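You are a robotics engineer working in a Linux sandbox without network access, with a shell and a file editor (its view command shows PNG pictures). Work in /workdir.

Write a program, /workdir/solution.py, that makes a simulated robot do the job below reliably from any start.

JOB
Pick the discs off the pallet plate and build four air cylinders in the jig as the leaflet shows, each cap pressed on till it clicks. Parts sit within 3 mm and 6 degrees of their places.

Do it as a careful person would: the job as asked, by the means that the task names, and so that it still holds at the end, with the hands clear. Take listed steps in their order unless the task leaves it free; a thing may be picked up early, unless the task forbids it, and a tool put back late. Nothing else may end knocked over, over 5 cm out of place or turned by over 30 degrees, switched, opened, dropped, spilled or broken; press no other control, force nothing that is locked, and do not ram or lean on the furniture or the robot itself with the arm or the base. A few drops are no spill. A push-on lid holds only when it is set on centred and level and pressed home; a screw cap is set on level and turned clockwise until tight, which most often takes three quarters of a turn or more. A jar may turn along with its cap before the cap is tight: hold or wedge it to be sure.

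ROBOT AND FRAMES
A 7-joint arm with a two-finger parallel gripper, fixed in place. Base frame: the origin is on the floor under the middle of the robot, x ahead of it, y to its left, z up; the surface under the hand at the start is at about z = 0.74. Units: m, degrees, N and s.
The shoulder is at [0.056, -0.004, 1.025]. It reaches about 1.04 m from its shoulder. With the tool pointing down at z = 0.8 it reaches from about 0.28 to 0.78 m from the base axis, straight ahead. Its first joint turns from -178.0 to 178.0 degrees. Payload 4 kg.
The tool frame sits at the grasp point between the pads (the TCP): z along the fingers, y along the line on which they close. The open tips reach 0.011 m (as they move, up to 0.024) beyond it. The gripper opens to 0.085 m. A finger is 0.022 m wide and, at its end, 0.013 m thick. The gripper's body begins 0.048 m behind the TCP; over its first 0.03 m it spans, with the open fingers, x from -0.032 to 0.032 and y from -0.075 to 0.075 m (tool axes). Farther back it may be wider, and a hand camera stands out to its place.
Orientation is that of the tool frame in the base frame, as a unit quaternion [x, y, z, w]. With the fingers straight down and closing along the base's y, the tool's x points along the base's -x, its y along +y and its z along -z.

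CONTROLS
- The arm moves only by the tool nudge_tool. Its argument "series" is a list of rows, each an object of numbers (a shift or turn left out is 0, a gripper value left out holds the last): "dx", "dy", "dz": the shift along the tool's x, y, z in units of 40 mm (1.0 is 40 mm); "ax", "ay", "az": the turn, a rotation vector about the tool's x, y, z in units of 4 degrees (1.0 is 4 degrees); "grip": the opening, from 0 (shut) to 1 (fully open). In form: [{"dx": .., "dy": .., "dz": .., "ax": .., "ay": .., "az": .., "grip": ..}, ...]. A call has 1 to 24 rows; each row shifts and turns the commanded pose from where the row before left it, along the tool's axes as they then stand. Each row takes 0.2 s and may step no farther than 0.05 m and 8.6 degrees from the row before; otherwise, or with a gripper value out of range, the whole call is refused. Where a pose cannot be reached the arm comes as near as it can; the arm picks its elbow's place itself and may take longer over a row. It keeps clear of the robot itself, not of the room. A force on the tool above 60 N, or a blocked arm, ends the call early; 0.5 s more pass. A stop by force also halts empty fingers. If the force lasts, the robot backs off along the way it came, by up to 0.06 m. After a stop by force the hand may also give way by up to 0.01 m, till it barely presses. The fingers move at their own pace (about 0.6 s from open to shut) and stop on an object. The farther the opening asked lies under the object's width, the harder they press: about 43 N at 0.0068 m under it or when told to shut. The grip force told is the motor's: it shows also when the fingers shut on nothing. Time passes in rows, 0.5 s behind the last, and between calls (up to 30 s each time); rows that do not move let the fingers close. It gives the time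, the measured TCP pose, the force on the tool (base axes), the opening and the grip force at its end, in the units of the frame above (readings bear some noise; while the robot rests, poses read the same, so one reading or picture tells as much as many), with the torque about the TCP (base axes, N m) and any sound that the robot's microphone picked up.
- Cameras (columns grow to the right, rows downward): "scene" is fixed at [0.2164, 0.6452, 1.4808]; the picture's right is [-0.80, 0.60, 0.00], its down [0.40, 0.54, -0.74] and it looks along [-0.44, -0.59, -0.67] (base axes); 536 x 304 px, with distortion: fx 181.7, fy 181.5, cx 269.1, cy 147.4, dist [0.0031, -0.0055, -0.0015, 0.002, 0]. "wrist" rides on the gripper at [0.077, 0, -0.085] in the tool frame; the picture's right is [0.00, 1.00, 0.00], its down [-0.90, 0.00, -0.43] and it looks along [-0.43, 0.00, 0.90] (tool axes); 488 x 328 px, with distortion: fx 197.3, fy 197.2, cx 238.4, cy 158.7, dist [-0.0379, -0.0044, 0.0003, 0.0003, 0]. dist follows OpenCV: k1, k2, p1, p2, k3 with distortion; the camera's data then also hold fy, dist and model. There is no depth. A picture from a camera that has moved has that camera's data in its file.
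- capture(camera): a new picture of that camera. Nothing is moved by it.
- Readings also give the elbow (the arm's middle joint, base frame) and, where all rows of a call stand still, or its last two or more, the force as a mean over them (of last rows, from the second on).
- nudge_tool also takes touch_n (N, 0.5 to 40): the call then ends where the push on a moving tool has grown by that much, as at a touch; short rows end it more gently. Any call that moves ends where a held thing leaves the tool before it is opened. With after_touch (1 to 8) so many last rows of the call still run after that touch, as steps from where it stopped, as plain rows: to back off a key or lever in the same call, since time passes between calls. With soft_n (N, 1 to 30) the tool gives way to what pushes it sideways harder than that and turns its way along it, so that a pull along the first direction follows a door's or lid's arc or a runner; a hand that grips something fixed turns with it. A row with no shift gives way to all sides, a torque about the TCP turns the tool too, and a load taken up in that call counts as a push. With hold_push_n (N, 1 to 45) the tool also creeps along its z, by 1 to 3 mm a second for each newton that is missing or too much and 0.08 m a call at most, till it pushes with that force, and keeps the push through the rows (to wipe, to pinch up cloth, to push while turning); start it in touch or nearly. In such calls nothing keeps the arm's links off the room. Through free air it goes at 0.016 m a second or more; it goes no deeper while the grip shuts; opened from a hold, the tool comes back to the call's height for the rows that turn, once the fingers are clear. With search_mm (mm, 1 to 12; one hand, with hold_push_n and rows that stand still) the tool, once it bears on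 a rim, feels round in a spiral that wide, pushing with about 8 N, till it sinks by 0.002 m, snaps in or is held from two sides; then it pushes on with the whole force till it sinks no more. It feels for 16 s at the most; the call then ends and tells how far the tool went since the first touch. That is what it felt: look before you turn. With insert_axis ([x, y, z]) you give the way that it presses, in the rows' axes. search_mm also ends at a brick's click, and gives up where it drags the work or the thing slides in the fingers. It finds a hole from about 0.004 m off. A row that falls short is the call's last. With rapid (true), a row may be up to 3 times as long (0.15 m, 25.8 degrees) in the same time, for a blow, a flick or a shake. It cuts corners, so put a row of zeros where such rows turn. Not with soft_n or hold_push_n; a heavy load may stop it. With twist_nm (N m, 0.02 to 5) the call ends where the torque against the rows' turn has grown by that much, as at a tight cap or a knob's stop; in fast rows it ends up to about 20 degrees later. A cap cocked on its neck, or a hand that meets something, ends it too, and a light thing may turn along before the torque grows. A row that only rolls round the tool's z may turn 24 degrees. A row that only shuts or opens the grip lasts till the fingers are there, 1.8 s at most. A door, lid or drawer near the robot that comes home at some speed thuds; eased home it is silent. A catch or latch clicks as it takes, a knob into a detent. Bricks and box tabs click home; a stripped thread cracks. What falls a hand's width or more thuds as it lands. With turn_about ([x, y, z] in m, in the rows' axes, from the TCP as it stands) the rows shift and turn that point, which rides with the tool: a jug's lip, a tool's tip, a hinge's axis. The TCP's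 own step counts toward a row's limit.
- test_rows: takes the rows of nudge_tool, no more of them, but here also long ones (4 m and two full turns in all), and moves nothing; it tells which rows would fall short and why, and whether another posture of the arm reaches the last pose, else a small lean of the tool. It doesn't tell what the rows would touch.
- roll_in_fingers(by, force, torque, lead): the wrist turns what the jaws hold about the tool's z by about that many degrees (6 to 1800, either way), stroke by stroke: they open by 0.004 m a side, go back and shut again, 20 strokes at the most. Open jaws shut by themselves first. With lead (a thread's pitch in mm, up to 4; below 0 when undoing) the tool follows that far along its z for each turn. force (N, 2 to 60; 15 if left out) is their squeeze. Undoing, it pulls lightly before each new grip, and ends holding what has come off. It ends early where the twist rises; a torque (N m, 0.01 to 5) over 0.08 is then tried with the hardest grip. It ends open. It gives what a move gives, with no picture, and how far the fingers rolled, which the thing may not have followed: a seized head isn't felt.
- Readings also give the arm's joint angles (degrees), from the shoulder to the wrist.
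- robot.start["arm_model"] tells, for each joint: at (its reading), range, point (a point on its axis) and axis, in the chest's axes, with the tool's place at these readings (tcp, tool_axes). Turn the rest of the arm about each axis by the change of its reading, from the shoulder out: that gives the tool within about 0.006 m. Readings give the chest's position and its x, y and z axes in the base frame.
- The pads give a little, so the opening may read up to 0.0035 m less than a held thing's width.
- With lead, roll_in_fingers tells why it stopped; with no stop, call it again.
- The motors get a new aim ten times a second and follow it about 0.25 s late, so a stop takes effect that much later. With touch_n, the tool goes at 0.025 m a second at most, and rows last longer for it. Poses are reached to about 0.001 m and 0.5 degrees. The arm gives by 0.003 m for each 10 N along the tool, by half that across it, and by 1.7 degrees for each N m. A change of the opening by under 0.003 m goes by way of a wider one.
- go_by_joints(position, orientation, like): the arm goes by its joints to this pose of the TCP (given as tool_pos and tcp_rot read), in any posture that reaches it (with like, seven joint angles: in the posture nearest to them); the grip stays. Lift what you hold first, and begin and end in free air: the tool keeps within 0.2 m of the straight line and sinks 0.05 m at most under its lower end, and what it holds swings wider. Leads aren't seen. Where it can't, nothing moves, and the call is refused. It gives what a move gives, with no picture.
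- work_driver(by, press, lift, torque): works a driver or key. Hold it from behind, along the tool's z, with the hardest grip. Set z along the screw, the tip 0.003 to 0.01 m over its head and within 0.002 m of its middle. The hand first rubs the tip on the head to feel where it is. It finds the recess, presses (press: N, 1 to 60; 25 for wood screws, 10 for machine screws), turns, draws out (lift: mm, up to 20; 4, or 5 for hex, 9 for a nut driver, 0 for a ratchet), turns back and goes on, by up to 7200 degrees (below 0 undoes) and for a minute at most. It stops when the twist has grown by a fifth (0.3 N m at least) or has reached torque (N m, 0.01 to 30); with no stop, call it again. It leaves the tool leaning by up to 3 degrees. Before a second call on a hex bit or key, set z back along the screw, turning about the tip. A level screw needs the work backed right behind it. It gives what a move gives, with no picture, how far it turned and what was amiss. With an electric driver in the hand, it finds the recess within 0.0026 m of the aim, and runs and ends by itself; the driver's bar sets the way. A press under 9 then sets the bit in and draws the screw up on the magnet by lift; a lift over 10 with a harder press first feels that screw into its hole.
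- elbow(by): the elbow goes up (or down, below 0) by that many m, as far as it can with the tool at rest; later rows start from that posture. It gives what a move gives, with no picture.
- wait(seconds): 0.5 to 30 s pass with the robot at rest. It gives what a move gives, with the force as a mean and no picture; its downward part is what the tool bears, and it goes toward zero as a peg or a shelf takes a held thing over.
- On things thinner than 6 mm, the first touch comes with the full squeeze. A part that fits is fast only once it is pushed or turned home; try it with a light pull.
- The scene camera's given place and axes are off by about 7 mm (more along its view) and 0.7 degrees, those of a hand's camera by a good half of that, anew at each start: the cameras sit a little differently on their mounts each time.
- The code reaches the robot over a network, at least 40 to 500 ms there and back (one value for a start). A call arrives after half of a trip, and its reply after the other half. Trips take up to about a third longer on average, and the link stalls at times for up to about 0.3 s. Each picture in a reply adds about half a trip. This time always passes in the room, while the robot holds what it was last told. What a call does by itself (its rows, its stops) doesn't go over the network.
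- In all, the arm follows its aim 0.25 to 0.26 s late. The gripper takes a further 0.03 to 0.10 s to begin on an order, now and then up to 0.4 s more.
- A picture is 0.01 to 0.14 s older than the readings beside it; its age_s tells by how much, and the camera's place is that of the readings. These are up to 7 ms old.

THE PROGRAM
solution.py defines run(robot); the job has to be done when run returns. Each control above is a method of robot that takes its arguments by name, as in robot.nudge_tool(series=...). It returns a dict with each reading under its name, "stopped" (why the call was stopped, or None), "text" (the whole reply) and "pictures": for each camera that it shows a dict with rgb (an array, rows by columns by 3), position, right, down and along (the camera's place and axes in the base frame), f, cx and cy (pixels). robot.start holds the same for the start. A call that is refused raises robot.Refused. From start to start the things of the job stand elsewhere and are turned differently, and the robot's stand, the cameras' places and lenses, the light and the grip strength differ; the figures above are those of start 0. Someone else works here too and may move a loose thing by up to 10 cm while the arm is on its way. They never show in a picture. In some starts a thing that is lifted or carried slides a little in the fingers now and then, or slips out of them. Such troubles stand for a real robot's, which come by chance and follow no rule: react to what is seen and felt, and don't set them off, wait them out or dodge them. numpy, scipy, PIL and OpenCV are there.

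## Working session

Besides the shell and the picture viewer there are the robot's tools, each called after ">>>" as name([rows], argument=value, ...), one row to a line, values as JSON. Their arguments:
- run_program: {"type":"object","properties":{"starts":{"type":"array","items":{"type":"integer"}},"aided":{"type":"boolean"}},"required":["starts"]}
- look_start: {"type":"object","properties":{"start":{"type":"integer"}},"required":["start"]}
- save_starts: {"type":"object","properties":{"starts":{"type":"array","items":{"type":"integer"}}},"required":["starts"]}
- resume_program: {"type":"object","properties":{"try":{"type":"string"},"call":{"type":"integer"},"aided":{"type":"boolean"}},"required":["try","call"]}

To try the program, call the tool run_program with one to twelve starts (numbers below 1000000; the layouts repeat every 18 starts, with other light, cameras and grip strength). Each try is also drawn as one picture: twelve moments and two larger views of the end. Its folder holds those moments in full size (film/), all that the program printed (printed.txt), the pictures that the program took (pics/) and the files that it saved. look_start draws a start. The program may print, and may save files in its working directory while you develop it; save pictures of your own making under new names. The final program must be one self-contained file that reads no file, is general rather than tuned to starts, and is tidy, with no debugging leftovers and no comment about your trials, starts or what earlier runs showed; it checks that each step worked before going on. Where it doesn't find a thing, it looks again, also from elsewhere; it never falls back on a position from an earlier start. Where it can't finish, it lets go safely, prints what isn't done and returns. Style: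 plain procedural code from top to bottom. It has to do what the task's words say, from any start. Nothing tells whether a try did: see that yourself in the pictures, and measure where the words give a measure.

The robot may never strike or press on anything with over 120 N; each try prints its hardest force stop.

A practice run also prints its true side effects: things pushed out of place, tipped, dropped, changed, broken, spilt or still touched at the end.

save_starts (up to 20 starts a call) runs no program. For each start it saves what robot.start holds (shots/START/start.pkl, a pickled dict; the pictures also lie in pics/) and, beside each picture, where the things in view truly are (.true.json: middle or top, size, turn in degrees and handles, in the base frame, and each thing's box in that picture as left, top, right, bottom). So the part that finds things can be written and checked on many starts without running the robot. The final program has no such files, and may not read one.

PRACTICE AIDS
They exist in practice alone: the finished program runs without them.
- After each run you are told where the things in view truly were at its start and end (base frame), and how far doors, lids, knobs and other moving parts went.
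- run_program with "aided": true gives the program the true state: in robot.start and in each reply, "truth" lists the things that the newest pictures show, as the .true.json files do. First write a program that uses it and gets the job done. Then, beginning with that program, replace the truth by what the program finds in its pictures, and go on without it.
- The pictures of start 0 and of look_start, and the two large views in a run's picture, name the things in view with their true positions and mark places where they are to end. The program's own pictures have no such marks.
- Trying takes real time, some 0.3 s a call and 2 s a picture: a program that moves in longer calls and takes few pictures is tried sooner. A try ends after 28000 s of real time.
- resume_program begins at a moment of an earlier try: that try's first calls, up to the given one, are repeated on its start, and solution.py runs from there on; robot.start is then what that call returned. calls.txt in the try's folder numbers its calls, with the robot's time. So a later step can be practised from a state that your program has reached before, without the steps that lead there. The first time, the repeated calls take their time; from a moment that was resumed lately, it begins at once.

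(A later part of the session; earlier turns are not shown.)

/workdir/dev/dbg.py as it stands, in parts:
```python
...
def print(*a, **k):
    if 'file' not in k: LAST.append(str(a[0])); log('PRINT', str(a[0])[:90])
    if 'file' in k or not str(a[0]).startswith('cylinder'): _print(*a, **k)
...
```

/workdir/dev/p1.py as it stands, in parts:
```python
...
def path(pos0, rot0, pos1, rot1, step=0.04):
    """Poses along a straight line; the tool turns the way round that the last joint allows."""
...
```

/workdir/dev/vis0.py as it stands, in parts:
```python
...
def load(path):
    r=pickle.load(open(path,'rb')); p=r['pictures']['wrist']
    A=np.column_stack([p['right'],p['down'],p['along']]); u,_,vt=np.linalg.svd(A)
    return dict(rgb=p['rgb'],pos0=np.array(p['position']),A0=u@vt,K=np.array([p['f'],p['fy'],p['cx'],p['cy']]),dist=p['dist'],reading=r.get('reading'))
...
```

```bash
cd /workdir && sed -n '/^ 387/,/^ 500/p' runs/031_start101/log.txt | cut -c1-200; ls -la runs/031_start101/dump.pkl runs/031_start96/dump.pkl; python3 - <<'EOF'
import pickle,numpy as np
D=pickle.load(open('runs/031_start101/dump.pkl','rb'))
for i,c in enumerate(D['calls']):
    if 426<=i<=452 and c[0]=='nudge_tool':
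        s=c[1]['series']; print(i,len(s),{k:round(v,3) for k,v in s[0].items() if abs(v)>1e-3},c[1].get('touch_n'),c[2]['tool_pos'],c[2]['ft_force'],c[2]['grip_width'],str(c[2]['stopped'])[:40])
EOF
```

```text
 387    tests 1sp* 0.48/0.57 s 2sp* 0.42/0.51 s 3sp* 0.29/0.31 s 4sp* 0.44/0.61 s
 387 check L0.55 err[0.5, -0.1, 0.5] T0 | L0.53 err[-0.8, 0.2, 0.0] T0 | L0.23 err[-0.5, -1.3, 0.5] T0 | L0.57 err[-0.3, -0.4, 0.5] T0
 399 find 3views 2s: blue cap [202, -259, 4] T0 L0.47
 399 grasp blue cap [202, -259, 4] T0 L0.47 err[-0.3, -0.5, 0.0] T0 -> cost 6.0 direct 0 bite 5.7 open 54 yaw -150 lean -10 roll 0 (2.7s)
 406 picked width 40.4 in hand [3.9, 0.0, 20.1] joints [-10.0, 67.0, 28.0, 45.0, -36.0, 68.0, -117.0]
 411     stop: touch [498.6, -377.3, 764.2] [-0.9, 1.1, 0.4] 40.4
 413 set down blue cap [-51, -447, 4] T0 L0.47
 425 find 3views 2s: blue cap [146, 47, 4] T0 L0.45
 425 grasp blue cap [146, 47, 4] T0 L0.45 err[-0.1, -0.5, 0.0] T0 -> cost 0.2 direct 1 bite 6.5 open 54 yaw -105 lean 0 roll 0 (3.3s)
 430 picked width 39.5 in hand [0.8, 0.0, 21.2] joints [19.0, 61.0, 22.0, 56.0, -21.0, 66.0, -104.0]
 430 fit cap 1
 434     stop: touch [516.1, 108.3, 812.1] [-0.9, -1.0, 1.1] 39.5
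 436 FITTED blue cap [-33, 38, 41] T0 L0.45
 440     stop: touch [513.6, 108.0, 820.0] [-0.3, -0.2, 1.3] 17.2
 450 PRESSED False 0 [(787.3, 7.5), (787.1, 10.4), (787.1, 10.9)]
 454     stop: touch [513.4, 107.6, 820.0] [-0.7, -0.5, 1.3] 16.7
 464 PRESSED False 0 [(787.1, 10.3), (787.1, 9.0), (787.2, 12.3)]
 464 grasp blue cap [-33, 38, 41] T0 L0.45 err[-7.9, 135.6, 28.0] T42 -> cost 3.6 direct 1 bite 3.0 open 54 yaw -90 lean 0 roll 0 (4.5s)
 469 picked width 39.6 in hand [0.4, -0.0, 18.7] joints [26.0, 37.0, 20.0, 100.0, -17.0, 45.0, -88.0]
 474     stop: touch [461.4, 239.5, 781.7] [0.1, -0.4, 1.0] 39.4
 476 set down blue cap [-88, 170, 4] T0 L0.45
 489 find 3views 1s: blue cap [47, -420, 4] T0 L0.44
 489 grasp blue cap [47, -420, 4] T0 L0.44 err[-0.4, -0.5, 0.0] T0 -> cost 0.1 direct 1 bite 6.5 open 54 yaw -142 lean 0 roll 0 (3.3s)
 494 picked width 40.2 in hand [-3.2, -0.0, 18.6] joints [-21.0, 61.0, 30.0, 60.0, -28.0, 65.0, -94.0]
 494 fit cap 1
 498 PRINT cylinder 1, cap: the cap did not meet its seat
 498 TROUBLE cylinder 1, cap: the cap did not meet its seat [513.5, 104.0, 800.3] 40.2 [24.0, 40.0, 17.0, 102.0, -17.0, 41.0, -88.0]
 504     stop: touch [463.4, 337.5, 763.0] [-0.2, 0.3, 0.6] 40.2
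 506 set down blue cap [-87, 271, 4] T0 L0.44
 512     elbow 0 -> [-2.0, 38.0, -16.0, 94.0, 12.0, 49.0, 101.0]
 519     elbow 0 -> [21.0, 35.0, 30.0, 87.0, -19.0, 63.0, -48.0]
 523 find 4views 9s: 
 523    tests 1ca 0.02/0.31 b 1ot 0.10/154.09 [-0.007, 0.01, 0.008] 2ca 0.18/0.01 b 3ca 0.12/0.04 b 4ca 0.20/0.04 b
 523 check L0.06 err[-76.5, 3.1, 0.5] T0 | L0.52 err[-0.7, 0.1, 0.0] T0 | L0.24 err[0.0, -0.8, 0.5] T0 | L0.56 err[-0.6, -0.6, 0.5] T0
 524     elbow [30.0, 41.0, 38.0, 96.0, -31.0, 54.0, -86.0] -> [21.0, 38.0, 22.0, 95.0, -19.0, 50.0, -97.0]
 534 find 3views 2s: blue cap [-50, -446, 4] T0 L0.47
 534 grasp blue cap [-50, -446, 4] T0 L0.47 err[0.7, 0.3, 0.0] T0 -> cost 0.2 direct 1 bite 6.5 open 54 yaw 37 lean 0 roll 0 (3.9s)
 539 picked width 40.0 in hand [2.7, 0.0, 18.7] joints [-50.0, 53.0, -16.0, 76.0, 16.0, 53.0, 66.0]
 539 fit cap 1
 543 PRINT cylinder 1, cap: the cap did not meet its seat
 543 TROUBLE cylinder 1, cap: the cap did not meet its seat [513.4, 109.0, 799.8] 40.0 [5.0, 40.0, -13.0, 101.0, 12.0, 40.0, 5.0]
 547     stop: touch [465.1, 439.7, 762.9] [0.3, 1.1, 0.0] 40.0
 549 set down blue cap [-82, 371, 4] T0 L0.47
 555     elbow 0 -> [2.0, 38.0, -9.0, 94.0, 8.0, 49.0, 105.0]
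 562     elbow 0 -> [18.0, 35.0, 25.0, 86.0, -16.0, 63.0, -51.0]
 566 find 4views 10s: 
 566    tests 1ca 0.01/0.25 b 1ot 0.11/154.57 [-0.004, 0.006, 0.008] 2ca 0.19/0.04 b 3ca 0.11/0.03 b 4ca 0.20/0.03 b
 566 check L0.07 err[-76.7, 2.7, 0.5] T0 | L0.53 err[-0.6, 0.2, 0.0] T0 | L0.24 err[-0.3, -1.2, 0.5] T0 | L0.56 err[-0.6, -0.6, 0.5] T0
 579 find 3views 2s: blue cap [-82, 372, 4] T0 L0.46
 579 grasp blue cap [-82, 372, 4] T0 L0.46 err[-0.3, 0.3, 0.0] T0 -> cost 0.1 direct 1 bite 6.5 open 54 yaw 150 lean 0 roll 0 (3.5s)
 584 picked width 39.3 in hand [3.2, -0.0, 21.0] joints [34.0, 58.0, -29.0, 69.0, 28.0, 60.0, 85.0]
 584 fit cap 1
 588 PRINT cylinder 1, cap: the cap did not meet its seat
 588 TROUBLE cylinder 1, cap: the cap did not meet its seat [512.9, 106.4, 798.3] 39.3 [-2.0, 42.0, -23.0, 101.0, 22.0, 42.0, 87.0]
 594     stop: touch [463.8, 437.6, 765.3] [0.4, 0.3, 0.4] 39.3
 596 set down blue cap [-87, 370, 4] T0 L0.46
 611 find 4views 1s: 
 611    tests 1ca 0.02/0.24 b 1ot 0.06/56.32 [0.008, -0.008, 0.016] 2ca 0.20/0.05 b 3ca 0.13/0.04 b 4ca 0.21/0.05 b
 611 check L0.07 err[-76.7, 2.7, 0.5] T0 | L0.52 err[-0.8, 0.1, 0.0] T0 | L0.23 err[-0.3, -1.3, 0.5] T0 | L0.57 err[-0.6, -0.5, 0.5] T0
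 625 PRESSED False 0 []
 639 PRESSED False 0 []
 639 grasp blue cap [-37, 40, 41] T0 L0.02 err[50.9, -130.3, 15.0] T0 -> cost 3.9 direct 1 bite 3.0 open 54 yaw -14 lean 0 roll 0 (4.7s)
 644 PRINT cylinder 1, cap: the fingers did not close on the part
 644 TROUBLE cylinder 1, cap: the fingers did not close on the part [511.8, 110.2, 799.6] 54.3 [19.0, 39.0, 8.0, 102.0, -8.0, 40.0, -22.0]
 660 find 3views 3s: blue cap [-25, -98, 13] T38 L0.45
 660 grasp blue cap [-25, -98, 13] T38 L0.45 err[-0.1, -0.5, -0.5] T42 -> cost 1.9 direct 1 bite 6.5 open 54 yaw -91 lean -38 roll 0 (3.1s)
 665 picked width 39.4 in hand [0.7, -0.0, 21.0] joints [-23.0, 52.0, 7.0, 93.0, -45.0, 64.0, -34.0]
 665 fit cap 1
 669 PRINT cylinder 1, cap: the cap did not meet its seat
 669 TROUBLE cylinder 1, cap: the cap did not meet its seat [513.8, 110.9, 799.8] 39.4 [29.0, 41.0, 24.0, 102.0, -23.0, 43.0, -84.0]
 675     stop: touch [437.5, -198.1, 766.1] [0.6, 0.1, 0.1] 39.4
 677 set down blue cap [-112, -268, 4] T0 L0.45
 691 find 4views 4s: 
 691    tests 1ca 0.03/0.26 b 1ot 0.05/168.47 [0.0, -0.002, 0.004] 2ca 0.18/0.01 b 3ca 0.11/0.03 b 4ca 0.19/0.01 b
 691 check L0.07 err[-76.7, 2.7, 0.5] T0 | L0.53 err[-0.7, 0.1, 0.0] T0 | L0.24 err[-0.4, -1.2, 0.5] T0 | L0.58 err[-0.6, -0.5, 0.5] T0
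 705 PRESSED False 0 []
 719 PRESSED False 0 []
 719 grasp blue cap [-36, 40, 41] T0 L0.03 err[51.6, -130.4, 15.0] T0 -> cost 3.7 direct 1 bite 3.0 open 54 yaw -75 lean 0 roll 0 (4.5s)
 724 PRINT cylinder 1, cap: the fingers did not close on the part
 724 TROUBLE cylinder 1, cap: the fingers did not close on the part [512.3, 109.7, 799.0] 54.3 [24.0, 40.0, 17.0, 102.0, -17.0, 41.0, -74.0]
 738 find 3views 1s: blue cap [-86, 371, 4] T0 L0.47
 738 grasp blue cap [-86, 371, 4] T0 L0.47 err[0.2, 0.3, 0.0] T0 -> cost 0.6 direct 1 bite 6.5 open 54 yaw 150 lean 0 roll 0 (3.8s)
 743 picked width 39.5 in hand [-1.9, -0.0, 20.7] joints [31.0, 59.0, -35.0, 70.0, 34.0, 60.0, 80.0]
 743 fit cap 1
 743     elbow [31.0, 59.0, -35.0, 70.0, 34.0, 60.0, 80.0] -> [41.0, 55.0, -13.0, 71.0, 12.0, 56.0, 94.0]
 748 PRINT cylinder 1, cap: the cap did not meet its seat
 748 TROUBLE cylinder 1, cap: the cap did not meet its seat [509.3, 110.9, 798.6] 39.5 [8.0, 39.0, -8.0, 102.0, 8.0, 39.0, 99.0]
 754     stop: touch [461.8, 442.0, 764.3] [0.6, 0.9, -0.1] 39.5
 756 set down blue cap [-86, 371, 4] T0 L0.47
 768     elbow 0 -> [16.0, 34.0, 20.0, 87.0, -13.0, 62.0, -53.0]
 772 find 4views 10s: silver piston [-52, 51, 37] T51 L0.19
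 772    tests 1ca 0.03/0.26 b 1ot 0.10/150.76 [0.001, 0.003, 0.009] 2ca 0.18/0.08 b 3ca 0.11/0.04 b 4ca 0.21/0.05 b
 772 check L0.06 err[-76.5, 2.5, 0.5] T0 | L0.52 err[-0.6, 0.0, 0.0] T0 | L0.24 err[0.2, -0.7, 0.5] T0 | L0.57 err[-0.6, -0.5, 0.5] T0
 787 find 4views 8s: 
 787    tests 1ca 0.02/0.23 b 1ot 0.10/154.00 [-0.005, 0.005, 0.008] 2ca 0.18/0.03 b 3ca 0.11/0.03 b 4ca 0.19/0.01 b
 787 check L0.06 err[-76.9, 2.9, 0.5] T0 | L0.51 err[-0.6, 0.3, 0.0] T0 | L0.23 err[-0.5, -1.1, 0.5] T0 | L0.56 err[-0.6, -0.6, 0.5] T0
 799 find 3views 1s: blue cap [-85, 371, 4] T0 L0.47
 799 grasp blue cap [-85, 371, 4] T0 L0.47 err[-0.1, -0.3, 0.0] T0 -> cost 0.3 direct 1 bite 6.5 open 54 yaw 165 lean 0 roll 0 (3.8s)
 804 picked width 39.5 in hand [2.1, -0.0, 19.6] joints [30.0, 60.0, -36.0, 70.0, 35.0, 61.0, 95.0]
 804 fit cap 1
 804     elbow [30.0, 60.0, -36.0, 70.0, 35.0, 61.0, 95.0] -> [40.0, 55.0, -15.0, 71.0, 14.0, 56.0, 108.0]
 809 PRINT cylinder 1, cap: the cap did not meet its seat
 809 TROUBLE cylinder 1, cap: the cap did not meet its seat [510.3, 108.0, 797.6] 39.5 [9.0, 39.0, -6.0, 102.0, 6.0, 39.0, 101.0]
 815     stop: touch [463.2, 438.0, 763.5] [0.2, -0.5, -0.4] 39.5
 817 set down blue cap [-87, 370, 4] T0 L0.47
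 829     elbow 0 -> [19.0, 34.0, 26.0, 87.0, -17.0, 62.0, -50.0]
 833 find 4views 12s: 
 833    tests 1ca 0.01/0.30 b 1ot 0.08/59.24 [-0.005, -0.005, 0.013] 2ca 0.19/0.07 b 3ca 0.12/0.05 b 4ca 0.22/0.06 b
 833 check L0.06 err[-0.7, 76.9, 1.5] T0 | L0.51 err[-0.8, 0.3, 0.0] T0 | L0.25 err[0.0, -0.7, 0.5] T0 | L0.57 err[-0.7, -0.5, 0.5] T0
 845 find 3views 2s: blue cap [-86, 371, 4] T0 L0.47
 845 grasp blue cap [-86, 371, 4] T0 L0.47 err[-0.1, -0.4, 0.0] T0 -> cost 0.1 direct 1 bite 6.5 open 54 yaw 127 lean 0 roll 0 (4.1s)
 850 picked width 39.1 in hand [1.0, -0.0, 21.8] joints [36.0, 56.0, -23.0, 71.0, 22.0, 57.0, 65.0]
 850 fit cap 1
 854 PRINT cylinder 1, cap: the cap did not meet its seat
 854 TROUBLE cylinder 1, cap: the cap did not meet its seat [507.7, 108.0, 797.9] 39.1 [-1.0, 41.0, -22.0, 102.0, 22.0, 41.0, 87.0]
 860     stop: touch [462.3, 439.3, 765.9] [0.1, 0.6, 0.7] 39.1
 862 set down blue cap [-87, 370, 4] T0 L0.47
 877 find 4views 11s: silver spring [-52, 46, 30] T82 L0.20
 877    tests 1ca 0.02/0.24 b 1ot 0.08/28.81 [-0.003, 0.001, 0.006] 2ca 0.17/0.00 b 3ca 0.12/0.05 b 4ca 0.20/0.04 b
 877 check L0.06 err[-0.6, 76.8, 1.5] T0 | L0.52 err[-0.9, 0.1, 0.0] T0 | L0.23 err[0.2, -0.8, 0.5] T0 | L0.57 err[-0.6, -0.4, 0.5] T0
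 889 find 3views 2s: blue cap [-85, 370, 4] T0 L0.47
 889 grasp blue cap [-85, 370, 4] T0 L0.47 err[0.0, 0.0, 0.0] T0 -> cost 0.4 direct 1 bite 6.5 open 54 yaw 150 lean 0 roll 0 (4.4s)
 894 picked width 39.3 in hand [1.5, -0.0, 19.8] joints [33.0, 58.0, -29.0, 70.0, 28.0, 58.0, 84.0]
 894 fit cap 1
 898 PRINT cylinder 1, cap: the cap did not meet its seat
 898 TROUBLE cylinder 1, cap: the cap did not meet its seat [508.7, 107.0, 798.1] 39.3 [-3.0, 42.0, -24.0, 102.0, 23.0, 42.0, 85.0]
 904     stop: touch [462.9, 440.1, 763.7] [-0.5, 0.3, 0.3] 39.3
 906 set down blue cap [-87, 372, 4] T0 L0.47
 921 find 4views 10s: silver spring [-46, 50, 36] T53 L0.24
 921    tests 1ca 0.03/0.25 b 1ot 0.09/150.62 [0.0, 0.003, 0.009] 2ca 0.18/0.04 b 3ca 0.12/0.04 b 4ca 0.21/0.05 b
 921 check L0.06 err[-76.7, 2.6, 0.5] T0 | L0.52 err[-0.3, -0.1, 0.0] T0 | L0.22 err[-0.7, -1.2, 0.5] T0 | L0.56 err[-0.6, -0.5, 0.5] T0
 933 find 3views 2s: blue cap [-86, 372, 4] T0 L0.47
 933 grasp blue cap [-86, 372, 4] T0 L0.47 err[-0.1, 0.2, 0.0] T0 -> cost 0.2 direct 1 bite 6.5 open 54 yaw 112 lean 0 roll 0 (4.2s)
 938 picked width 39.7 in hand [0.6, -0.0, 20.7] joints [37.0, 56.0, -21.0, 70.0, 21.0, 57.0, 51.0]
 938 fit cap 1
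 942 PRINT cylinder 1, cap: the cap did not meet its seat
 942 TROUBLE cylinder 1, cap: the cap did not meet its seat [509.6, 108.9, 799.4] 39.7 [-0.0, 41.0, -21.0, 101.0, 20.0, 41.0, 74.0]
 948     stop: touch [463.2, 439.3, 764.4] [0.1, 0.8, 0.8] 39.7
 950 set down blue cap [-86, 370, 4] T0 L0.47
 965 find 4views 10s: silver spring [-51, 47, 30] T83 L0.21 | silver spring [-49, 29, 31] T72 L0.19
 965    tests 1ca 0.02/0.23 b 1ot 0.08/153.01 [0.0, 0.002, 0.009] 2ca 0.18/0.03 b 3ca 0.13/0.05 b 4ca 0.20/0.04 b
 965 check L0.06 err[-76.9, 3.0, 0.5] T0 | L0.52 err[-0.7, 0.3, 0.0] T0 | L0.24 err[0.2, -0.6, 0.5] T0 | L0.56 err[-0.6, -0.5, 0.5] T0
 977 find 3views 1s: blue cap [-84, 370, 4] T0 L0.47
 977 grasp blue cap [-84, 370, 4] T0 L0.47 err[0.0, -0.2, 0.0] T0 -> cost 0.0 direct 1 bite 6.5 open 54 yaw 157 lean 0 roll 0 (4.1s)
 982 picked width 39.3 in hand [1.8, -0.0, 20.0] joints [32.0, 59.0, -32.0, 70.0, 31.0, 60.0, 90.0]
 982 fit cap 2
 986     stop: touch [506.7, 29.8, 810.3] [0.1, 0.0, 1.0] 39.3
 988 FITTED blue cap [-43, -38, 38] T0 L0.47
 992     stop: touch [507.1, 31.2, 820.0] [-0.2, -0.4, 0.0] 17.4
1002 PRESSED False 0 [(787.3, 9.5), (787.1, 12.0), (787.3, 12.3)]
1006     stop: touch [509.9, 32.6, 819.9] [-0.4, 0.6, 0.9] 17.4
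1016 PRESSED False 0 [(787.3, 10.3), (787.1, 11.0), (787.1, 11.4)]
1016 grasp blue cap [-43, -38, 38] T0 L0.47 err[44.9, -208.5, 12.0] T0 -> cost 3.6 direct 1 bite 3.0 open 54 yaw 112 lean 0 roll 0 (5.0s)
1021 picked width 39.3 in hand [-0.7, -0.0, 21.1] joints [-14.0, 38.0, -26.0, 104.0, 23.0, 43.0, 87.0]
1025 PRINT cylinder 2, cap: the arm fell short of its aim
1025 TROUBLE cylinder 2, cap: the arm fell short of its aim [432.8, -336.7, 778.8] 39.3 [-52.0, 46.0, -16.0, 94.0, 19.0, 42.0, 100.0]
1029     stop: touch [441.7, -339.3, 762.9] [0.1, 0.4, -0.9] 39.3
1031 set down blue cap [-108, -410, 4] T0 L0.47
1041 find 3views 1s: blue cap [-105, -412, 4] T0 L0.45
1041 grasp blue cap [-105, -412, 4] T0 L0.45 err[0.1, -0.5, 0.0] T0 -> cost 0.2 direct 1 bite 6.5 open 54 yaw -119 lean 0 roll 0 (5.1s)
1046 picked width 39.6 in hand [-0.2, -0.0, 19.3] joints [-23.0, 48.0, 31.0, 92.0, -31.0, 49.0, -53.0]
1046 fit cap 2
1050     stop: touch [511.5, 31.4, 800.9] [-0.2, -0.3, -0.7] 39.6
1052 FITTED blue cap [-38, -38, 38] T0 L0.45
1057     ['heard: snap']
1062 PRESSED True 1 [(775.2, 14.2), (776.8, 14.0)]
1074 find 3views 6s:  MISS piston [-88, 170, 20] T0 MISS disc [-88, 170, 12] T0 MISS cap [-88, 170, 26] T0
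1077     elbow 0 -> [22.0, 33.0, -16.0, 98.0, 11.0, 50.0, 92.0]
1084 find 3views 9s: silver spring [-51, 47, 30] T83 L0.21 | blue cap [-87, 271, 4] T0 L0.44 | silver spring [-101, 173, 8] T26 L0.28 | silver spring [-78, 160, 9] T37 L0.26 MISS piston [-88, 170, 20]
1088     elbow 0 -> [-9.0, 37.0, 26.0, 110.0, -26.0, 39.0, -39.0]
1095 find 3views 2s: blue cap [-112, -267, 4] T0 L0.49
1095 grasp blue cap [-112, -267, 4] T0 L0.49 err[0.1, 0.5, 0.0] T0 -> cost 0.1 direct 1 bite 6.5 open 54 yaw 0 lean 0 roll 0 (4.4s)
1100 picked width 39.0 in hand [0.4, 0.0, 18.9] joints [-28.0, 38.0, -0.0, 110.0, -0.0, 33.0, 28.0]
1100 fit cap 3
1104     stop: touch [588.9, 107.0, 802.9] [0.5, -0.3, 0.8] 39.0
1106 FITTED blue cap [40, 37, 41] T0 L0.49
1111     ['heard: snap']
1116 PRESSED True 2 [(776.9, 8.8), (776.8, 7.8)]
1124     elbow 0 -> [30.0, 46.0, -16.0, 87.0, 16.0, 49.0, 98.0]
1128 find 3views 1s: blue cap [-88, 272, 4] T0 L0.48
1128 grasp blue cap [-88, 272, 4] T0 L0.48 err[0.3, -0.3, 0.0] T0 -> cost 0.0 direct 1 bite 6.5 open 54 yaw 90 lean 0 roll 0 (4.2s)
1133 picked width 39.2 in hand [0.8, -0.0, 21.2] joints [39.0, 46.0, -1.0, 88.0, 1.0, 45.0, 49.0]
1133 fit cap 4
1137     stop: touch [587.0, 29.7, 803.0] [0.1, 0.6, 0.5] 39.2
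1139 FITTED blue cap [38, -39, 41] T0 L0.48
1144     ['heard: snap']
1149 PRESSED True 3 [(777.0, 8.8), (777.1, 9.7)]
1159     elbow 0 -> [15.0, 34.0, 20.0, 86.0, -13.0, 62.0, -53.0]
1163 find 4views 11s: 
1163    tests 1ca 0.02/0.26 b 1ot 0.11/154.61 [-0.005, 0.005, 0.008] 2ca* 0.37/0.68 b 3ca* 0.36/0.71 b 4ca* 0.42/0.68 b
1163 check L0.06 err[-75.6, 3.2, 0.5] T0 | L0.52 err[0.3, 1.3, 0.0] T0 | L0.24 err[1.2, -0.6, 0.5] T0 | L0.56 err[-0.6, -0.5, 0.5] T0
1164 SEARCH BENCH
1210 find 15views 13s: blue cap [-88, 171, 31] T178 L0.48 | silver spring [-103, 178, 16] T64 L0.24 MISS piston [-88, 170, 20] T0 MISS disc [-88, 170, 12] T0
1223    tests 1ca 0.03/0.22 b 1ot 0.07/54.83 [-0.0, -0.009, 0.012] 2ca* 0.38/0.68 b 3ca* 0.38/0.72 b 4ca* 0.44/0.69 b
1223 check L0.06 err[-75.6, 3.2, 0.5] T0 | L0.52 err[0.3, 1.3, 0.0] T0 | L0.24 err[1.2, -0.6, 0.5] T0 | L0.56 err[-0.6, -0.5, 0.5] T0
1237 PRESSED False 3 []
1251 PRESSED False 3 []
1251 grasp blue cap [-38, 40, 41] T0 L0.03 err[-76.7, 2.2, 0.0] T0 -> cost 3.6 direct 1 bite 3.0 open 54 yaw -90 lean 0 roll 0 (4.5s)
1256 PRINT cylinder 1, cap: the fingers did not close on the part
1256 TROUBLE cylinder 1, cap: the fingers did not close on the part [512.2, 109.5, 800.6] 53.9 [25.0, 40.0, 18.0, 102.0, -17.0, 41.0, -88.0]
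1268 find 3views 5s:  MISS piston [-88, 170, 20] T0 MISS disc [-88, 170, 12] T0 MISS cap [-88, 170, 26] T0
1271     elbow 0 -> [24.0, 31.0, -14.0, 96.0, 8.0, 54.0, 94.0]
1278 find 3views 6s: blue cap [-89, 172, 23] T16 L0.35 | silver spring [-74, 160, 9] T68 L0.24 MISS piston [-88, 170, 20] T0 MISS disc [-88, 170, 12] T0
1279     elbow [41.0, 30.0, 38.0, 108.0, -42.0, 54.0, -70.0] -> [36.0, 28.0, 31.0, 108.0, -38.0, 52.0, -74.0]
1289 find 3views 5s:  MISS piston [-88, 170, 20] T0 MISS disc [-88, 170, 12] T0 MISS cap [-88, 170, 26] T0
1298 find 3views 6s: blue cap [-89, 172, 23] T14 L0.33 | silver spring [-79, 160, 9] T33 L0.20 MISS piston [-88, 170, 20] T0 MISS disc [-88, 170, 12] T0
1301 Traceback (most recent call last):
  File "solution.py", line 1652, in run
    robot = Proxy(robot); _run(robot)
                          ~~~~^^^^^^^
  File "solution.py", line 1535, in run
    do_step(robot)
    ~~~~~~~^^^^^^^
  File "solution.py", line 1490, in do_step
    add_part(robot, number)
    ~~~~~~~~^^^^^^^^^^^^^^^
  File "solution.py", line 1479, in add_part
    advance(robot, number, troubles)
    ~~~~~~~^^^^^^^^^^^^^^^^^^^^^^^^^
  File "solution.py", line 1460, in advance
    if part := take(robot, shape, colour, daring, in_the_way):
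               ~~~~^^^^^^^^^^^^^^^^^^^^^^^^^^^^^^^^^^^^^^^^^^
  File "solution.py", line 1241, in take
    part = inspect(robot, part)
  File "solution.py", line 1185, in inspect
    search_near(robot, centre, 0.16, 0.06, 2 if centre[2] > PALLET[4] else 3)
    ~~~~~~~~~~~^^^^^^^^^^^^^^^^^^^^^^^^^^^^^^^^^^^^^^^^^^^^^^^^^^^^^^^^^^^^^^
  File "solution.py", line 1018, in search_near
    find_parts(look_round(robot, point, distance, count), (point[:2] - half, point[:2] + half))
               ~~~~~~~~~~^^^^^^^^^^^^^^^^^^^^^^^^^^^^^^^
  File "solution.py", line 954, in look_round
    views.append(look(robot, target, distance, views))
                 ~~~~^^^^^^^^^^^^^^^^^^^^^^^^^^^^^^^^
  File "solution.py", line 609, in look
    return capture(robot)
  File "solution.py", line 314, in capture
    picture = robot.capture(camera='wrist')['pictures']['wrist']
              ~~~~~~~~~~~~~^^^^^^^^^^^^^^^^
  File "solution.py", line 1589, in call
    if len(CALLS) > CAP: raise RuntimeError('call cap')
                         ^^^^^^^^^^^^^^^^^^^^^^^^^^^^^^
RuntimeError: call cap

1301 PRINT CRASH
1301 END cpu 522 time 2303.1 wall 2451 {'go_by_joints': (6, 1), 'nudge_tool': (1458, 888), 'wait': (132, 197), 'capture': (174, 196), 'elbow': (21, 19)}
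-rw-r--r-- 1 agent agent 94071037 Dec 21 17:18 runs/031_start101/dump.pkl
-rw-r--r-- 1 agent agent 90211149 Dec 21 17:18 runs/031_start96/dump.pkl
426 2 {'dx': -0.024, 'dy': 0.013, 'dz': 0.266, 'ay': 1.875} None [0.6981, 0.116, 0.7869] [-0.8, 0.4, -0.1] 0.0541 None
427 7 {'dy': 0.001, 'dz': 0.074} 3 [0.6976, 0.1164, 0.7649] [-0.8, 0.9, 0.4] 0.0541 None
428 1 {'grip': 0.382} None [0.6977, 0.1164, 0.7652] [0.5, 0.7, 0.6] 0.0395 None
429 2 {'dy': 0.004, 'dz': -0.248} None [0.6983, 0.1151, 0.7838] [0.0, -0.1, -0.2] 0.0395 None
430 2 {'dz': -0.566} None [0.6981, 0.1154, 0.8296] [-0.1, 0.3, -1.0] 0.0395 None
431 3 {'dx': 0.231, 'dy': 0.729, 'az': -0.658} None [0.6067, 0.1117, 0.8283] [0.3, -0.4, -0.2] 0.0395 None
432 3 {'dx': 0.129, 'dy': 0.754, 'dz': -0.034, 'az': -0.592} None [0.5151, 0.1064, 0.8337] [0.0, 0.9, 0.5] 0.0395 None
433 17 {'dz': 0.05} 3 [0.5161, 0.1083, 0.8121] [-0.9, -1.0, 1.1] 0.0395 stopped in row 13: the force on the tool
434 1 {'grip': 0.612} None [0.5157, 0.1095, 0.8124] [-0.4, -0.3, 0.9] 0.0517 None
435 3 {'dz': -0.25} None [0.5153, 0.1101, 0.8432] [0.2, -0.2, 0.4] 0.0517 None
436 1 {'grip': 0.2} None [0.5154, 0.1101, 0.843] [0.4, -0.4, 0.2] 0.0169 None
437 1 {'dx': 0.026, 'dy': 0.01, 'dz': 0.126} None [0.5142, 0.1083, 0.8378] [0.6, 0.9, -0.3] 0.0169 None
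438 1 {'dx': 0.005, 'dy': 0.006, 'dz': 0.302} None [0.5143, 0.1083, 0.8264] [1.0, -0.1, -0.9] 0.0169 None
439 7 {'dz': 0.043} 3 [0.5136, 0.108, 0.82] [-0.3, -0.2, 1.3] 0.0172 stopped in row 5: the force on the tool 
440 4 {'dz': 0.031} None [0.5143, 0.1082, 0.8196] [-1.4, -0.9, 8.7] 0.0172 None
441 2 {'dx': 0.002, 'dy': 0.003, 'dz': -0.109} None [0.5138, 0.1081, 0.824] [-0.2, 0.3, 0.1] 0.0168 None
442 6 {'dz': 0.037} None [0.5137, 0.1085, 0.8195] [-1.8, -0.3, 7.5] 0.0173 None
443 2 {'dx': 0.003, 'dy': 0.002, 'dz': -0.109} None [0.5132, 0.1085, 0.8243] [0.2, -0.2, -0.3] 0.0173 None
444 7 {'dz': 0.036} None [0.5142, 0.1086, 0.8193] [-2.1, -1.3, 10.4] 0.0173 None
445 2 {'dx': 0.003, 'dy': 0.003, 'dz': -0.121} None [0.514, 0.1071, 0.8233] [-0.3, -0.8, 0.9] 0.0168 None
446 7 {'dz': 0.035} None [0.5143, 0.1081, 0.8193] [-1.7, -1.4, 10.9] 0.0172 None
447 2 {'dx': 0.002, 'dy': 0.003, 'dz': -0.121} None [0.5127, 0.1074, 0.8235] [0.0, -0.2, 0.2] 0.0167 None
448 2 {'dz': -0.25} None [0.5129, 0.1074, 0.8447] [0.7, 0.1, 0.8] 0.0167 None
449 3 {'dz': -0.25} None [0.5132, 0.1075, 0.8745] [-0.5, 0.6, -0.4] 0.0167 None
450 1 {'grip': 0.2} None [0.5132, 0.1075, 0.8743] [0.5, -0.4, 0.5] 0.0167 None
451 1 {'dx': 0.007, 'dy': 0.007, 'dz': 0.922} None [0.5155, 0.1085, 0.8375] [0.6, 0.7, -0.5] 0.0167 None
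452 1 {'dx': 0.006, 'dy': 0.007, 'dz': 0.301} None [0.5136, 0.1079, 0.8262] [0.3, -0.1, -0.6] 0.0167 None
```

```bash
cd /workdir && sed -n '432,441p' runs/031_start101/calls.txt | cut -c1-140; sed -n '/^  9[0-9] /p' runs/031_start101/log.txt | cut -c1-700; python3 - <<'EOF'
import pickle,numpy as np
D=pickle.load(open('runs/031_start101/dump.pkl','rb'))
for i,c in enumerate(D['calls']):
    if 93<=i<=100 and c[0]=='nudge_tool':
        s=c[1]['series']; print(i,len(s),{k:round(v,3) for k,v in s[0].items() if abs(v)>1e-3},c[1].get('touch_n'),c[2]['tool_pos'],np.round(c[2]['tcp_rot'],3),c[2]['ft_force'],c[2]['grip_width'],str(c[2]['stopped'])[:40])
print(D['world'])
EOF
grep -h -c "SEAT DISC" runs/031*/log.txt
```

```text
432 770.0 s nudge_tool
433 771.1 s nudge_tool
434 774.2 s nudge_tool
435 776.1 s nudge_tool
436 777.3 s nudge_tool
437 778.5 s nudge_tool
438 779.3 s nudge_tool
439 780.1 s nudge_tool
440 781.8 s nudge_tool
441 783.1 s nudge_tool
  91 picked width 39.9 in hand [-0.7, -0.0, 21.7] joints [27.0, 52.0, 6.0, 63.0, -5.0, 65.0, -51.0]
  91 fit short disc 2
  95     stop: touch [512.0, 30.8, 793.4] [1.2, -0.1, -0.9] 39.9
  95 SEAT DISC [512.0, 30.8, 793.4]
  96     search: time_s: 214.8 | tool_pos: [0.5118, 0.0311, 0.7882] | tcp_rot: [0.974, -0.228, 0.005, -0.002] | ft_force: [2.4, -2.6, 10.1] | mean force: [1.23, -0.17, 7.62] | torque: [-0.13, 0.1, 0.04] | grip_width: 0.0399 | grip_force: 30.7 | joint angles: [6.3, 39.0, 3.7, 105.0, -4.0, 35.6, -26.5] | elbow: [0.3213, 0.0233, 1.3521] | joints allow a turn about the tool's z of: [200.0, -260.0] | the tool went since the first touch: [-0.0001, 0.0002, -0.001] | chest position: [-0.0002, -0.0, 1.0248] | chest axes: [[1.0, 0.0, 0.0001], [0.0, 1.0, 0.0001], [-0.0001, -0.0001, 1.0]]
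  98 PRINT cylinder 2, short disc: the arm fell short of its aim
  98 TROUBLE cylinder 2, short disc: the arm fell short of its aim [508.3, 32.7, 813.3] 52.3 [7.0, 36.0, 4.0, 104.0, -3.0, 40.0, -27.0]
93 1 {'dx': -0.002, 'dy': -0.004, 'dz': 0.255} None [0.511, 0.0317, 0.8232] [ 0.966 -0.259 -0.001 -0.002] [-0.4, 0.2, -0.5] 0.0399 None
94 20 {'dz': 0.049} 3 [0.512, 0.0308, 0.7934] [ 0.966 -0.259  0.    -0.002] [1.2, -0.1, -0.9] 0.0399 stopped in row 18: the force on the tool
95 1 {} None [0.5118, 0.0311, 0.7882] [ 0.974 -0.228  0.005 -0.002] [2.4, -2.6, 10.1] 0.0399 None
96 1 {'grip': 0.612} None [0.5117, 0.031, 0.7882] [ 0.974 -0.228  0.005 -0.001] [-0.9, 0.4, 0.6] 0.0523 None
97 3 {'dz': -0.25} None [0.5083, 0.0327, 0.8133] [ 0.975 -0.223  0.002  0.001] [0.0, -0.1, -0.2] 0.0523 None
98 2 {'dx': 0.001, 'dz': -0.25} None [0.509, 0.0317, 0.8326] [ 0.975 -0.223  0.002  0.001] [0.9, 0.1, 0.2] 0.0523 None
99 3 {'dx': 0.001, 'dz': -0.25} None [0.508, 0.0329, 0.8619] [ 0.975 -0.223  0.002  0.001] [0.1, -0.1, -0.2] 0.0523 None
100 1 {'grip': 1.0} None [0.5082, 0.0328, 0.862] [ 0.975 -0.223 -0.001 -0.002] [0.6, 0.0, -0.1] 0.0854 None
{'jig': array([ 0.54911204,  0.06966311, -1.01901447]), 'tray': array([ 0.60388478, -0.19019732,  0.04384443]), 'pallet': array([ 0.59014877,  0.32033251, -0.13748598]), 'leaflet': array([ 0.76093907,  0.07789501, -0.11077609])}
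0
1
0
0
0
0
0
0
```

```bash
cd /workdir && cat > dev/t50.py <<'EOF'
import pickle,sys,numpy as np
from scipy.spatial.transform import Rotation as R
D=pickle.load(open('runs/%s/dump.pkl'%sys.argv[1],'rb')); a,b=map(int,sys.argv[2].split('-'))
pos=None
for i,(n,k,r) in enumerate(D['calls'][:b]):
    if r['tool_pos'] is None: continue
    m=np.array(r['tool_pos']); mr=R.from_quat(r['tcp_rot'])
    if n=='go_by_joints': pos=np.array(k['position']); rot=R.from_quat(k['orientation'])
    if n=='nudge_tool':
        for row in k['series']:
            pos=pos+rot.apply([row.get(x,0)*0.04 for x in('dx','dy','dz')]); rot=rot*R.from_rotvec([row.get(x,0)*4 for x in('ax','ay','az')],degrees=True)
    e=((m-pos)*1e3).round(1); er=(mr*rot.inv()).as_rotvec(degrees=True).round(1)
    st=r['stopped'] or 'search_mm' in k
    if i>=a and n!='capture' and n!='wait' and (n!='nudge_tool' or 'dx' in k['series'][0]): print(i,n[:2],'S' if st else '',(m*1e3).round().astype(int).tolist(),e.tolist(),er.tolist(),np.round(r['joint angles'][2]))
    if st: pos=m.copy(); rot=mr
EOF
python3 dev/t50.py 031_start101 935-1012 | tr -d ',' | cut -c1-80
```

```text
935 nu  [466 441 765] [0.9 -0.9 0.5] [-0.1 0.2 0.4] -21.0
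937 nu  [466 441 784] [1.4 -1.1 0.1] [-0.2 0.2 -0.1] -21.0
938 nu  [464 441 828] [0.0 -0.4 -0.6] [-0.1 0.3 -0.1] -22.0
939 nu  [486 274 831] [-0.1 -1.7 3.5] [-0.1 0.4 0.3] -23.0
940 nu  [509 108 832] [1.8 -1.5 1.7] [-0.4 -0.0 0.2] -22.0
941 nu  [510 109 799] [1.5 -0.6 2.2] [0.1 0.2 0.1] -21.0
942 nu  [509 108 820] [1.5 -1.2 2.3] [-0.0 0.3 0.1] -22.0
943 nu  [509 108 849] [1.4 -0.6 1.7] [0.1 0.2 0.1] -23.0
944 nu  [485 275 830] [-0.3 0.2 2.3] [0.0 0.2 -0.0] -21.0
945 nu  [464 443 831] [1.0 1.8 1.9] [0.1 0.2 -0.0] -20.0
946 nu  [463 440 782] [0.2 -0.5 0.8] [0.1 0.2 0.2] -19.0
947 nu S [463 439 764] [1.1 -1.7 7.8] [0.2 0.2 0.1] -18.0
949 nu  [463 440 796] [-0.6 0.7 1.3] [-0.5 -0.2 -0.1] -19.0
951 nu  [463 440 816] [-0.4 1.5 1.6] [-0.5 -0.2 -0.1] -19.0
952 nu  [501 253 818] [-1.1 0.5 1.8] [-0.2 -0.1 0.2] -24.0
953 nu  [540 68 841] [-0.9 0.6 3.2] [-0.3 -0.0 0.0] -28.0
956 nu  [548 65 841] [0.1 1.0 3.4] [-0.3 0.1 -0.2] 4.0
959 nu  [563 31 912] [-0.1 1.3 1.8] [-0.3 -0.2 -0.1] 21.0
962 nu  [545 62 839] [0.5 1.5 1.0] [-0.2 -0.1 -0.3] 30.0
966 nu  [503 255 822] [-0.7 0.7 1.0] [-0.6 0.0 0.1] 24.0
967 nu  [463 448 816] [-0.7 -0.1 0.1] [-0.3 0.1 -0.1] 20.0
968 nu  [462 448 804] [-0.8 0.1 -1.1] [-0.3 0.1 -0.1] 20.0
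971 nu  [462 431 804] [-1.2 0.0 -0.5] [-0.5 -0.1 0.3] -14.0
974 nu  [459 441 804] [-0.4 -0.2 -0.6] [-0.3 -0.1 -0.0] -25.0
978 nu  [466 440 784] [-1.7 -0.3 -1.2] [-0.4 0.2 0.0] -32.0
979 nu  [467 440 764] [-0.2 0.1 -0.5] [-0.6 0.1 0.0] -31.0
981 nu  [467 441 784] [0.1 1.1 -0.4] [-0.4 -0.2 0.0] -32.0
982 nu  [468 441 829] [0.2 1.3 0.1] [-0.4 -0.1 0.0] -33.0
983 nu  [487 234 828] [-0.0 -0.5 1.2] [-0.1 -0.2 -0.1] -31.0
984 nu  [507 29 829] [-0.6 -0.3 1.0] [-0.5 0.1 -0.1] -28.0
985 nu S [507 30 810] [-0.9 -0.5 17.4] [-0.3 -0.3 -0.1] -27.0
987 nu  [506 30 841] [-0.2 0.2 0.8] [0.0 0.0 0.0] -29.0
989 nu  [507 32 834] [0.6 0.7 -0.2] [-0.0 0.2 0.0] -28.0
990 nu  [506 31 822] [-0.0 -0.1 -0.1] [-0.0 0.2 0.0] -28.0
991 nu S [507 31 820] [0.2 -0.5 9.8] [0.0 0.0 -0.0] -28.0
992 nu  [507 32 820] [0.2 0.4 4.5] [-0.1 -0.4 -0.0] -27.0
993 nu  [507 32 823] [-0.2 0.3 -0.5] [0.0 0.0 -0.0] -28.0
994 nu  [509 32 820] [1.2 0.9 4.7] [0.0 -0.2 0.1] -27.0
995 nu  [507 33 823] [-0.5 1.7 -0.2] [0.0 0.0 -0.0] -28.0
996 nu  [509 33 819] [0.8 1.6 5.6] [0.0 -0.4 -0.0] -27.0
997 nu  [508 32 824] [-0.8 1.3 0.4] [0.0 0.0 -0.0] -28.0
998 nu  [509 32 820] [0.1 1.2 6.1] [-0.1 -0.4 -0.0] -27.0
999 nu  [508 32 823] [-0.8 0.4 0.1] [0.0 0.0 -0.0] -28.0
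1000 nu  [509 32 844] [-0.2 0.9 0.7] [0.0 0.0 -0.0] -29.0
1001 nu  [509 31 874] [0.1 0.3 0.8] [0.0 0.0 -0.0] -31.0
1003 nu  [510 32 834] [0.3 0.8 0.8] [0.0 0.3 0.0] -29.0
1004 nu  [511 33 822] [0.5 1.7 1.1] [0.0 -0.0 0.1] -28.0
1005 nu S [510 33 820] [-0.5 1.2 10.5] [0.1 0.1 0.1] -28.0
1006 nu  [511 33 820] [0.7 0.1 4.7] [-0.1 -0.2 -0.1] -28.0
1007 nu  [510 32 823] [-0.2 -0.2 -0.3] [-0.1 0.1 0.0] -28.0
1008 nu  [510 33 820] [-0.0 0.5 4.8] [-0.1 -0.2 -0.1] -28.0
1009 nu  [510 32 823] [-0.0 -0.6 -0.3] [-0.0 0.0 -0.1] -28.0
1010 nu  [511 32 819] [0.4 -0.1 5.8] [-0.1 -0.2 -0.0] -28.0
1011 nu  [510 32 823] [-0.7 -0.4 -0.0] [-0.0 0.0 -0.1] -28.0
```

```bash
cd /workdir && cat > dev/t51.py <<'EOF'
import pickle,sys,glob,numpy as np
from scipy.spatial.transform import Rotation as R
for run in sys.argv[1:]:
  D=pickle.load(open('runs/%s/dump.pkl'%run,'rb'))
  for hyp in ('meas','line','line+measrot'):
    pos=None; E=[]
    for i,(n,k,r) in enumerate(D['calls']):
        if r['tool_pos'] is None: continue
        m=np.array(r['tool_pos']); mr=R.from_quat(r['tcp_rot'])
        if n=='go_by_joints': pos=np.array(k['position']); rot=R.from_quat(k['orientation'])
        p0=pos.copy()
        if n=='nudge_tool':
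            for row in k['series']:
                pos=pos+rot.apply([row.get(x,0)*0.04 for x in('dx','dy','dz')]); rot=rot*R.from_rotvec([row.get(x,0)*4 for x in('ax','ay','az')],degrees=True)
        e=((m-pos)*1e3); er=(mr*rot.inv()).as_rotvec(degrees=True)
        st=r['stopped'] or 'search_mm' in k
        if not st and n=='nudge_tool' and 'dx' in k['series'][0] and abs(r['ft_force'][2])<3: E.append(np.r_[e,er])
        if st:
            if hyp=='meas' or 'as much as' not in str(st): pos=m.copy(); rot=mr
            else:
                w=(pos-p0)/np.linalg.norm(pos-p0); pos=p0+w*((m-p0)@w)
                if hyp!='line': rot=mr
    E=np.array(E); print(run,hyp,np.sqrt((E**2).mean(0)).round(2),np.abs(E).max(0).round(1))
EOF
python3 dev/t51.py 031_start101 031_start96 031_start90 031_start100
```

```text
031_start101 meas [1.31 0.9  1.45 0.19 0.18 0.19] [5.3 3.8 8.5 0.6 0.6 0.7]
031_start101 line [2.57 1.35 1.6  0.15 0.43 0.33] [7.3 4.3 8.5 0.5 0.8 0.8]
031_start101 line+measrot [2.89 1.36 1.45 0.19 0.18 0.19] [6.6 4.1 8.5 0.6 0.6 0.7]
031_start96 meas [1.23 1.94 1.34 0.18 0.16 0.19] [4.7 6.6 4.5 0.6 0.6 0.7]
031_start96 line [4.49 4.34 1.43 0.25 0.24 0.36] [9.3 8.2 5.1 0.6 0.6 0.9]
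031_start96 line+measrot [4.19 4.51 1.33 0.18 0.16 0.19] [10.2  8.6  4.4  0.6  0.6  0.7]
031_start90 meas [1.21 1.19 1.4  0.14 0.16 0.18] [3.7 4.  5.2 0.5 0.5 0.6]
031_start90 line [3.18 4.44 1.32 0.15 0.16 0.19] [7.4 8.2 5.3 0.5 0.5 0.7]
031_start90 line+measrot [2.73 4.41 1.4  0.14 0.16 0.18] [6.2 8.5 5.2 0.5 0.5 0.6]
031_start100 meas [0.76 0.69 0.81 0.15 0.15 0.17] [2.7 2.2 2.3 0.5 0.5 0.5]
031_start100 line [1.35 1.26 0.67 0.13 0.12 0.2 ] [2.9 3.  1.7 0.3 0.4 0.5]
031_start100 line+measrot [1.79 1.35 0.81 0.15 0.15 0.17] [4.  3.1 2.3 0.5 0.5 0.5]
```

```bash
cd /workdir && cat > dev/t52.py <<'EOF'
import pickle,sys,glob,os,numpy as np
from scipy.spatial.transform import Rotation as R
if not os.path.exists('/tmp/calls.pkl') or len(sys.argv)>1:
    A={}
    for f in sorted(glob.glob('runs/0[2-9]*/dump.pkl')):
        try: C=pickle.load(open(f,'rb'))['calls']
        except Exception: continue
        if len(C)<300: continue
        L=[]
        for n,k,r in C:
            if r['tool_pos'] is None: continue
            dp=np.zeros(3); dr=R.identity()
            if n=='nudge_tool':
                for row in k['series']:
                    dp=dp+dr.apply([row.get(x,0)*0.04 for x in('dx','dy','dz')]); dr=dr*R.from_rotvec([row.get(x,0)*4 for x in('ax','ay','az')],degrees=True)
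            L.append((n,{a:b for a,b in k.items() if a!='series'},np.array(r['tool_pos']),R.from_quat(r['tcp_rot']).as_matrix(),dp,dr.as_matrix(),r['stopped'],r['ft_force'],n=='nudge_tool' and 'dx' in k['series'][0]))
        A[f.split('/')[1]]=L
    pickle.dump(A,open('/tmp/calls.pkl','wb'))
A=pickle.load(open('/tmp/calls.pkl','rb'))
import cv2
def rv(M): return cv2.Rodrigues(M)[0][:,0]
def mr(v): return cv2.Rodrigues(v)[0]
def sim(gp,clip,gr,sp,sr,per=False):
    E=[];out={}
    for name,L in A.items():
        n0=len(E)
        for n,k,m,M,dp,dr,st,F,mv in L:
            if n=='go_by_joints': pos=np.array(k['position']); rot=R.from_quat(k['orientation']).as_matrix(); continue
            if 'search_mm' in k: pos=m.copy(); rot=M; continue
            if not mv: continue
            p0=pos; pos=pos+rot@dp; rot=rot@dr
            touch='touch_n' in k and (not st or 'as much as' in st)
            if touch: E.append(np.linalg.norm((m-pos)[:2])*1e3)
            if st and touch:
                w=(pos-p0)/np.linalg.norm(pos-p0); pos=p0+w*((m-p0)@w); pos=pos+sp*(m-pos); rot=mr(sr*rv(M@rot.T))@rot
            elif st or np.linalg.norm(m-pos)>0.008: pos=m.copy(); rot=M
            else: pos=pos+gp*np.clip(m-pos,-clip,clip); rot=mr(gr*rv(M@rot.T))@rot
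        out[name]=np.sqrt(np.mean(np.square(E[n0:]))).round(2)
    E=np.array(E)
    if per: print(' '.join('%s:%.2f'%(k[1:3]+k[9:],v) for k,v in out.items()))
    return np.sqrt((E**2).mean()).round(3),np.percentile(E,[95,99,100]).round(2),len(E)
if __name__=='__main__':
    print('now',sim(0.15,0.002,0,0,0,True))
    for a in [(0.15,0.002,0.1,0,0),(0.15,0.002,0.03,0,0),(0.15,0.002,0,1,0),(0.15,0.002,0,0.5,0),(0.15,0.002,0,1,1),(0.3,0.002,0,0,0),(0.3,0.004,0.1,0,0),(0.3,0.004,0.1,0.5,0),(0.5,0.004,0.1,0.5,0),(0.5,0.004,0.0,0.5,0),(0.7,0.004,0.05,0.5,0)]: print(a,sim(*a))
EOF
python3 dev/t52.py 1
```

```text
2027:1.22 2127:0.72 2863:1.24 2873:0.69 31100:0.75 31101:1.12 31105:1.04 3190:1.16 3195:1.14 3196:1.27 3197:0.60
now (np.float64(1.056), array([2.19, 2.83, 3.26]), 514)
(0.15, 0.002, 0.1, 0, 0) (np.float64(0.802), array([1.48, 1.93, 2.6 ]), 514)
(0.15, 0.002, 0.03, 0, 0) (np.float64(0.836), array([1.55, 1.99, 2.73]), 514)
(0.15, 0.002, 0, 1, 0) (np.float64(1.012), array([1.89, 2.94, 3.54]), 514)
(0.15, 0.002, 0, 0.5, 0) (np.float64(1.005), array([1.88, 2.95, 3.28]), 514)
(0.15, 0.002, 0, 1, 1) (np.float64(0.9), array([1.56, 2.42, 3.24]), 514)
(0.3, 0.002, 0, 0, 0) (np.float64(0.972), array([1.87, 2.84, 3.16]), 514)
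(0.3, 0.004, 0.1, 0, 0) (np.float64(0.804), array([1.47, 1.97, 2.38]), 514)
(0.3, 0.004, 0.1, 0.5, 0) (np.float64(0.793), array([1.5 , 1.97, 2.38]), 514)
(0.5, 0.004, 0.1, 0.5, 0) (np.float64(0.865), array([1.7 , 2.27, 2.9 ]), 514)
(0.5, 0.004, 0.0, 0.5, 0) (np.float64(0.917), array([1.78, 2.45, 2.82]), 514)
(0.7, 0.004, 0.05, 0.5, 0) (np.float64(0.948), array([1.8 , 2.52, 3.43]), 514)
```

```bash
cd /workdir && cat > /tmp/o.py <<'EOF'
import sys; sys.path.insert(0,'dev'); sys.argv=['x']
from t52 import *
for a in [(0.15,0.002,0.2,0,0),(0.15,0.004,0.2,0,0),(0.2,0.004,0.1,0,0),(0.2,0.004,0.2,0,0),(0.2,0.004,0.1,0.3,0.3),(0.2,0.004,0.1,0.5,0.5),(0.2,0.004,0.1,0.5,1),(0.2,0.004,0.1,1,1),(0.2,0.004,0.05,0.3,0.5),(0.1,0.004,0.1,0.5,0.5),(0.2,0.008,0.15,0.2,0.15),(0.2,0.008,0.2,0.2,0.2),(0.2,0.003,0.15,0.4,0.4)]: print(a,sim(*a))
print(sim(0.2,0.004,0.1,0.5,0.5,True))
EOF
python3 /tmp/o.py
```

```text
(0.15, 0.002, 0.2, 0, 0) (np.float64(0.81), array([1.47, 1.88, 2.54]), 514)
(0.15, 0.004, 0.2, 0, 0) (np.float64(0.807), array([1.49, 1.93, 2.43]), 514)
(0.2, 0.004, 0.1, 0, 0) (np.float64(0.791), array([1.45, 1.91, 2.39]), 514)
(0.2, 0.004, 0.2, 0, 0) (np.float64(0.796), array([1.45, 1.86, 2.32]), 514)
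(0.2, 0.004, 0.1, 0.3, 0.3) (np.float64(0.778), array([1.39, 1.85, 2.41]), 514)
(0.2, 0.004, 0.1, 0.5, 0.5) (np.float64(0.777), array([1.4 , 1.85, 2.43]), 514)
(0.2, 0.004, 0.1, 0.5, 1) (np.float64(0.783), array([1.41, 1.85, 2.48]), 514)
(0.2, 0.004, 0.1, 1, 1) (np.float64(0.79), array([1.41, 1.92, 2.49]), 514)
(0.2, 0.004, 0.05, 0.3, 0.5) (np.float64(0.787), array([1.47, 1.8 , 2.54]), 514)
(0.1, 0.004, 0.1, 0.5, 0.5) (np.float64(0.813), array([1.48, 1.89, 2.86]), 514)
(0.2, 0.008, 0.15, 0.2, 0.15) (np.float64(0.782), array([1.41, 1.86, 2.35]), 514)
(0.2, 0.008, 0.2, 0.2, 0.2) (np.float64(0.786), array([1.41, 1.86, 2.32]), 514)
(0.2, 0.003, 0.15, 0.4, 0.4) (np.float64(0.777), array([1.39, 1.86, 2.39]), 514)
2027:0.70 2127:0.58 2863:1.02 2873:0.57 31100:0.61 31101:0.79 31105:0.75 3190:1.07 3195:0.66 3196:0.84 3197:0.54
(np.float64(0.777), array([1.4 , 1.85, 2.43]), 514)
```

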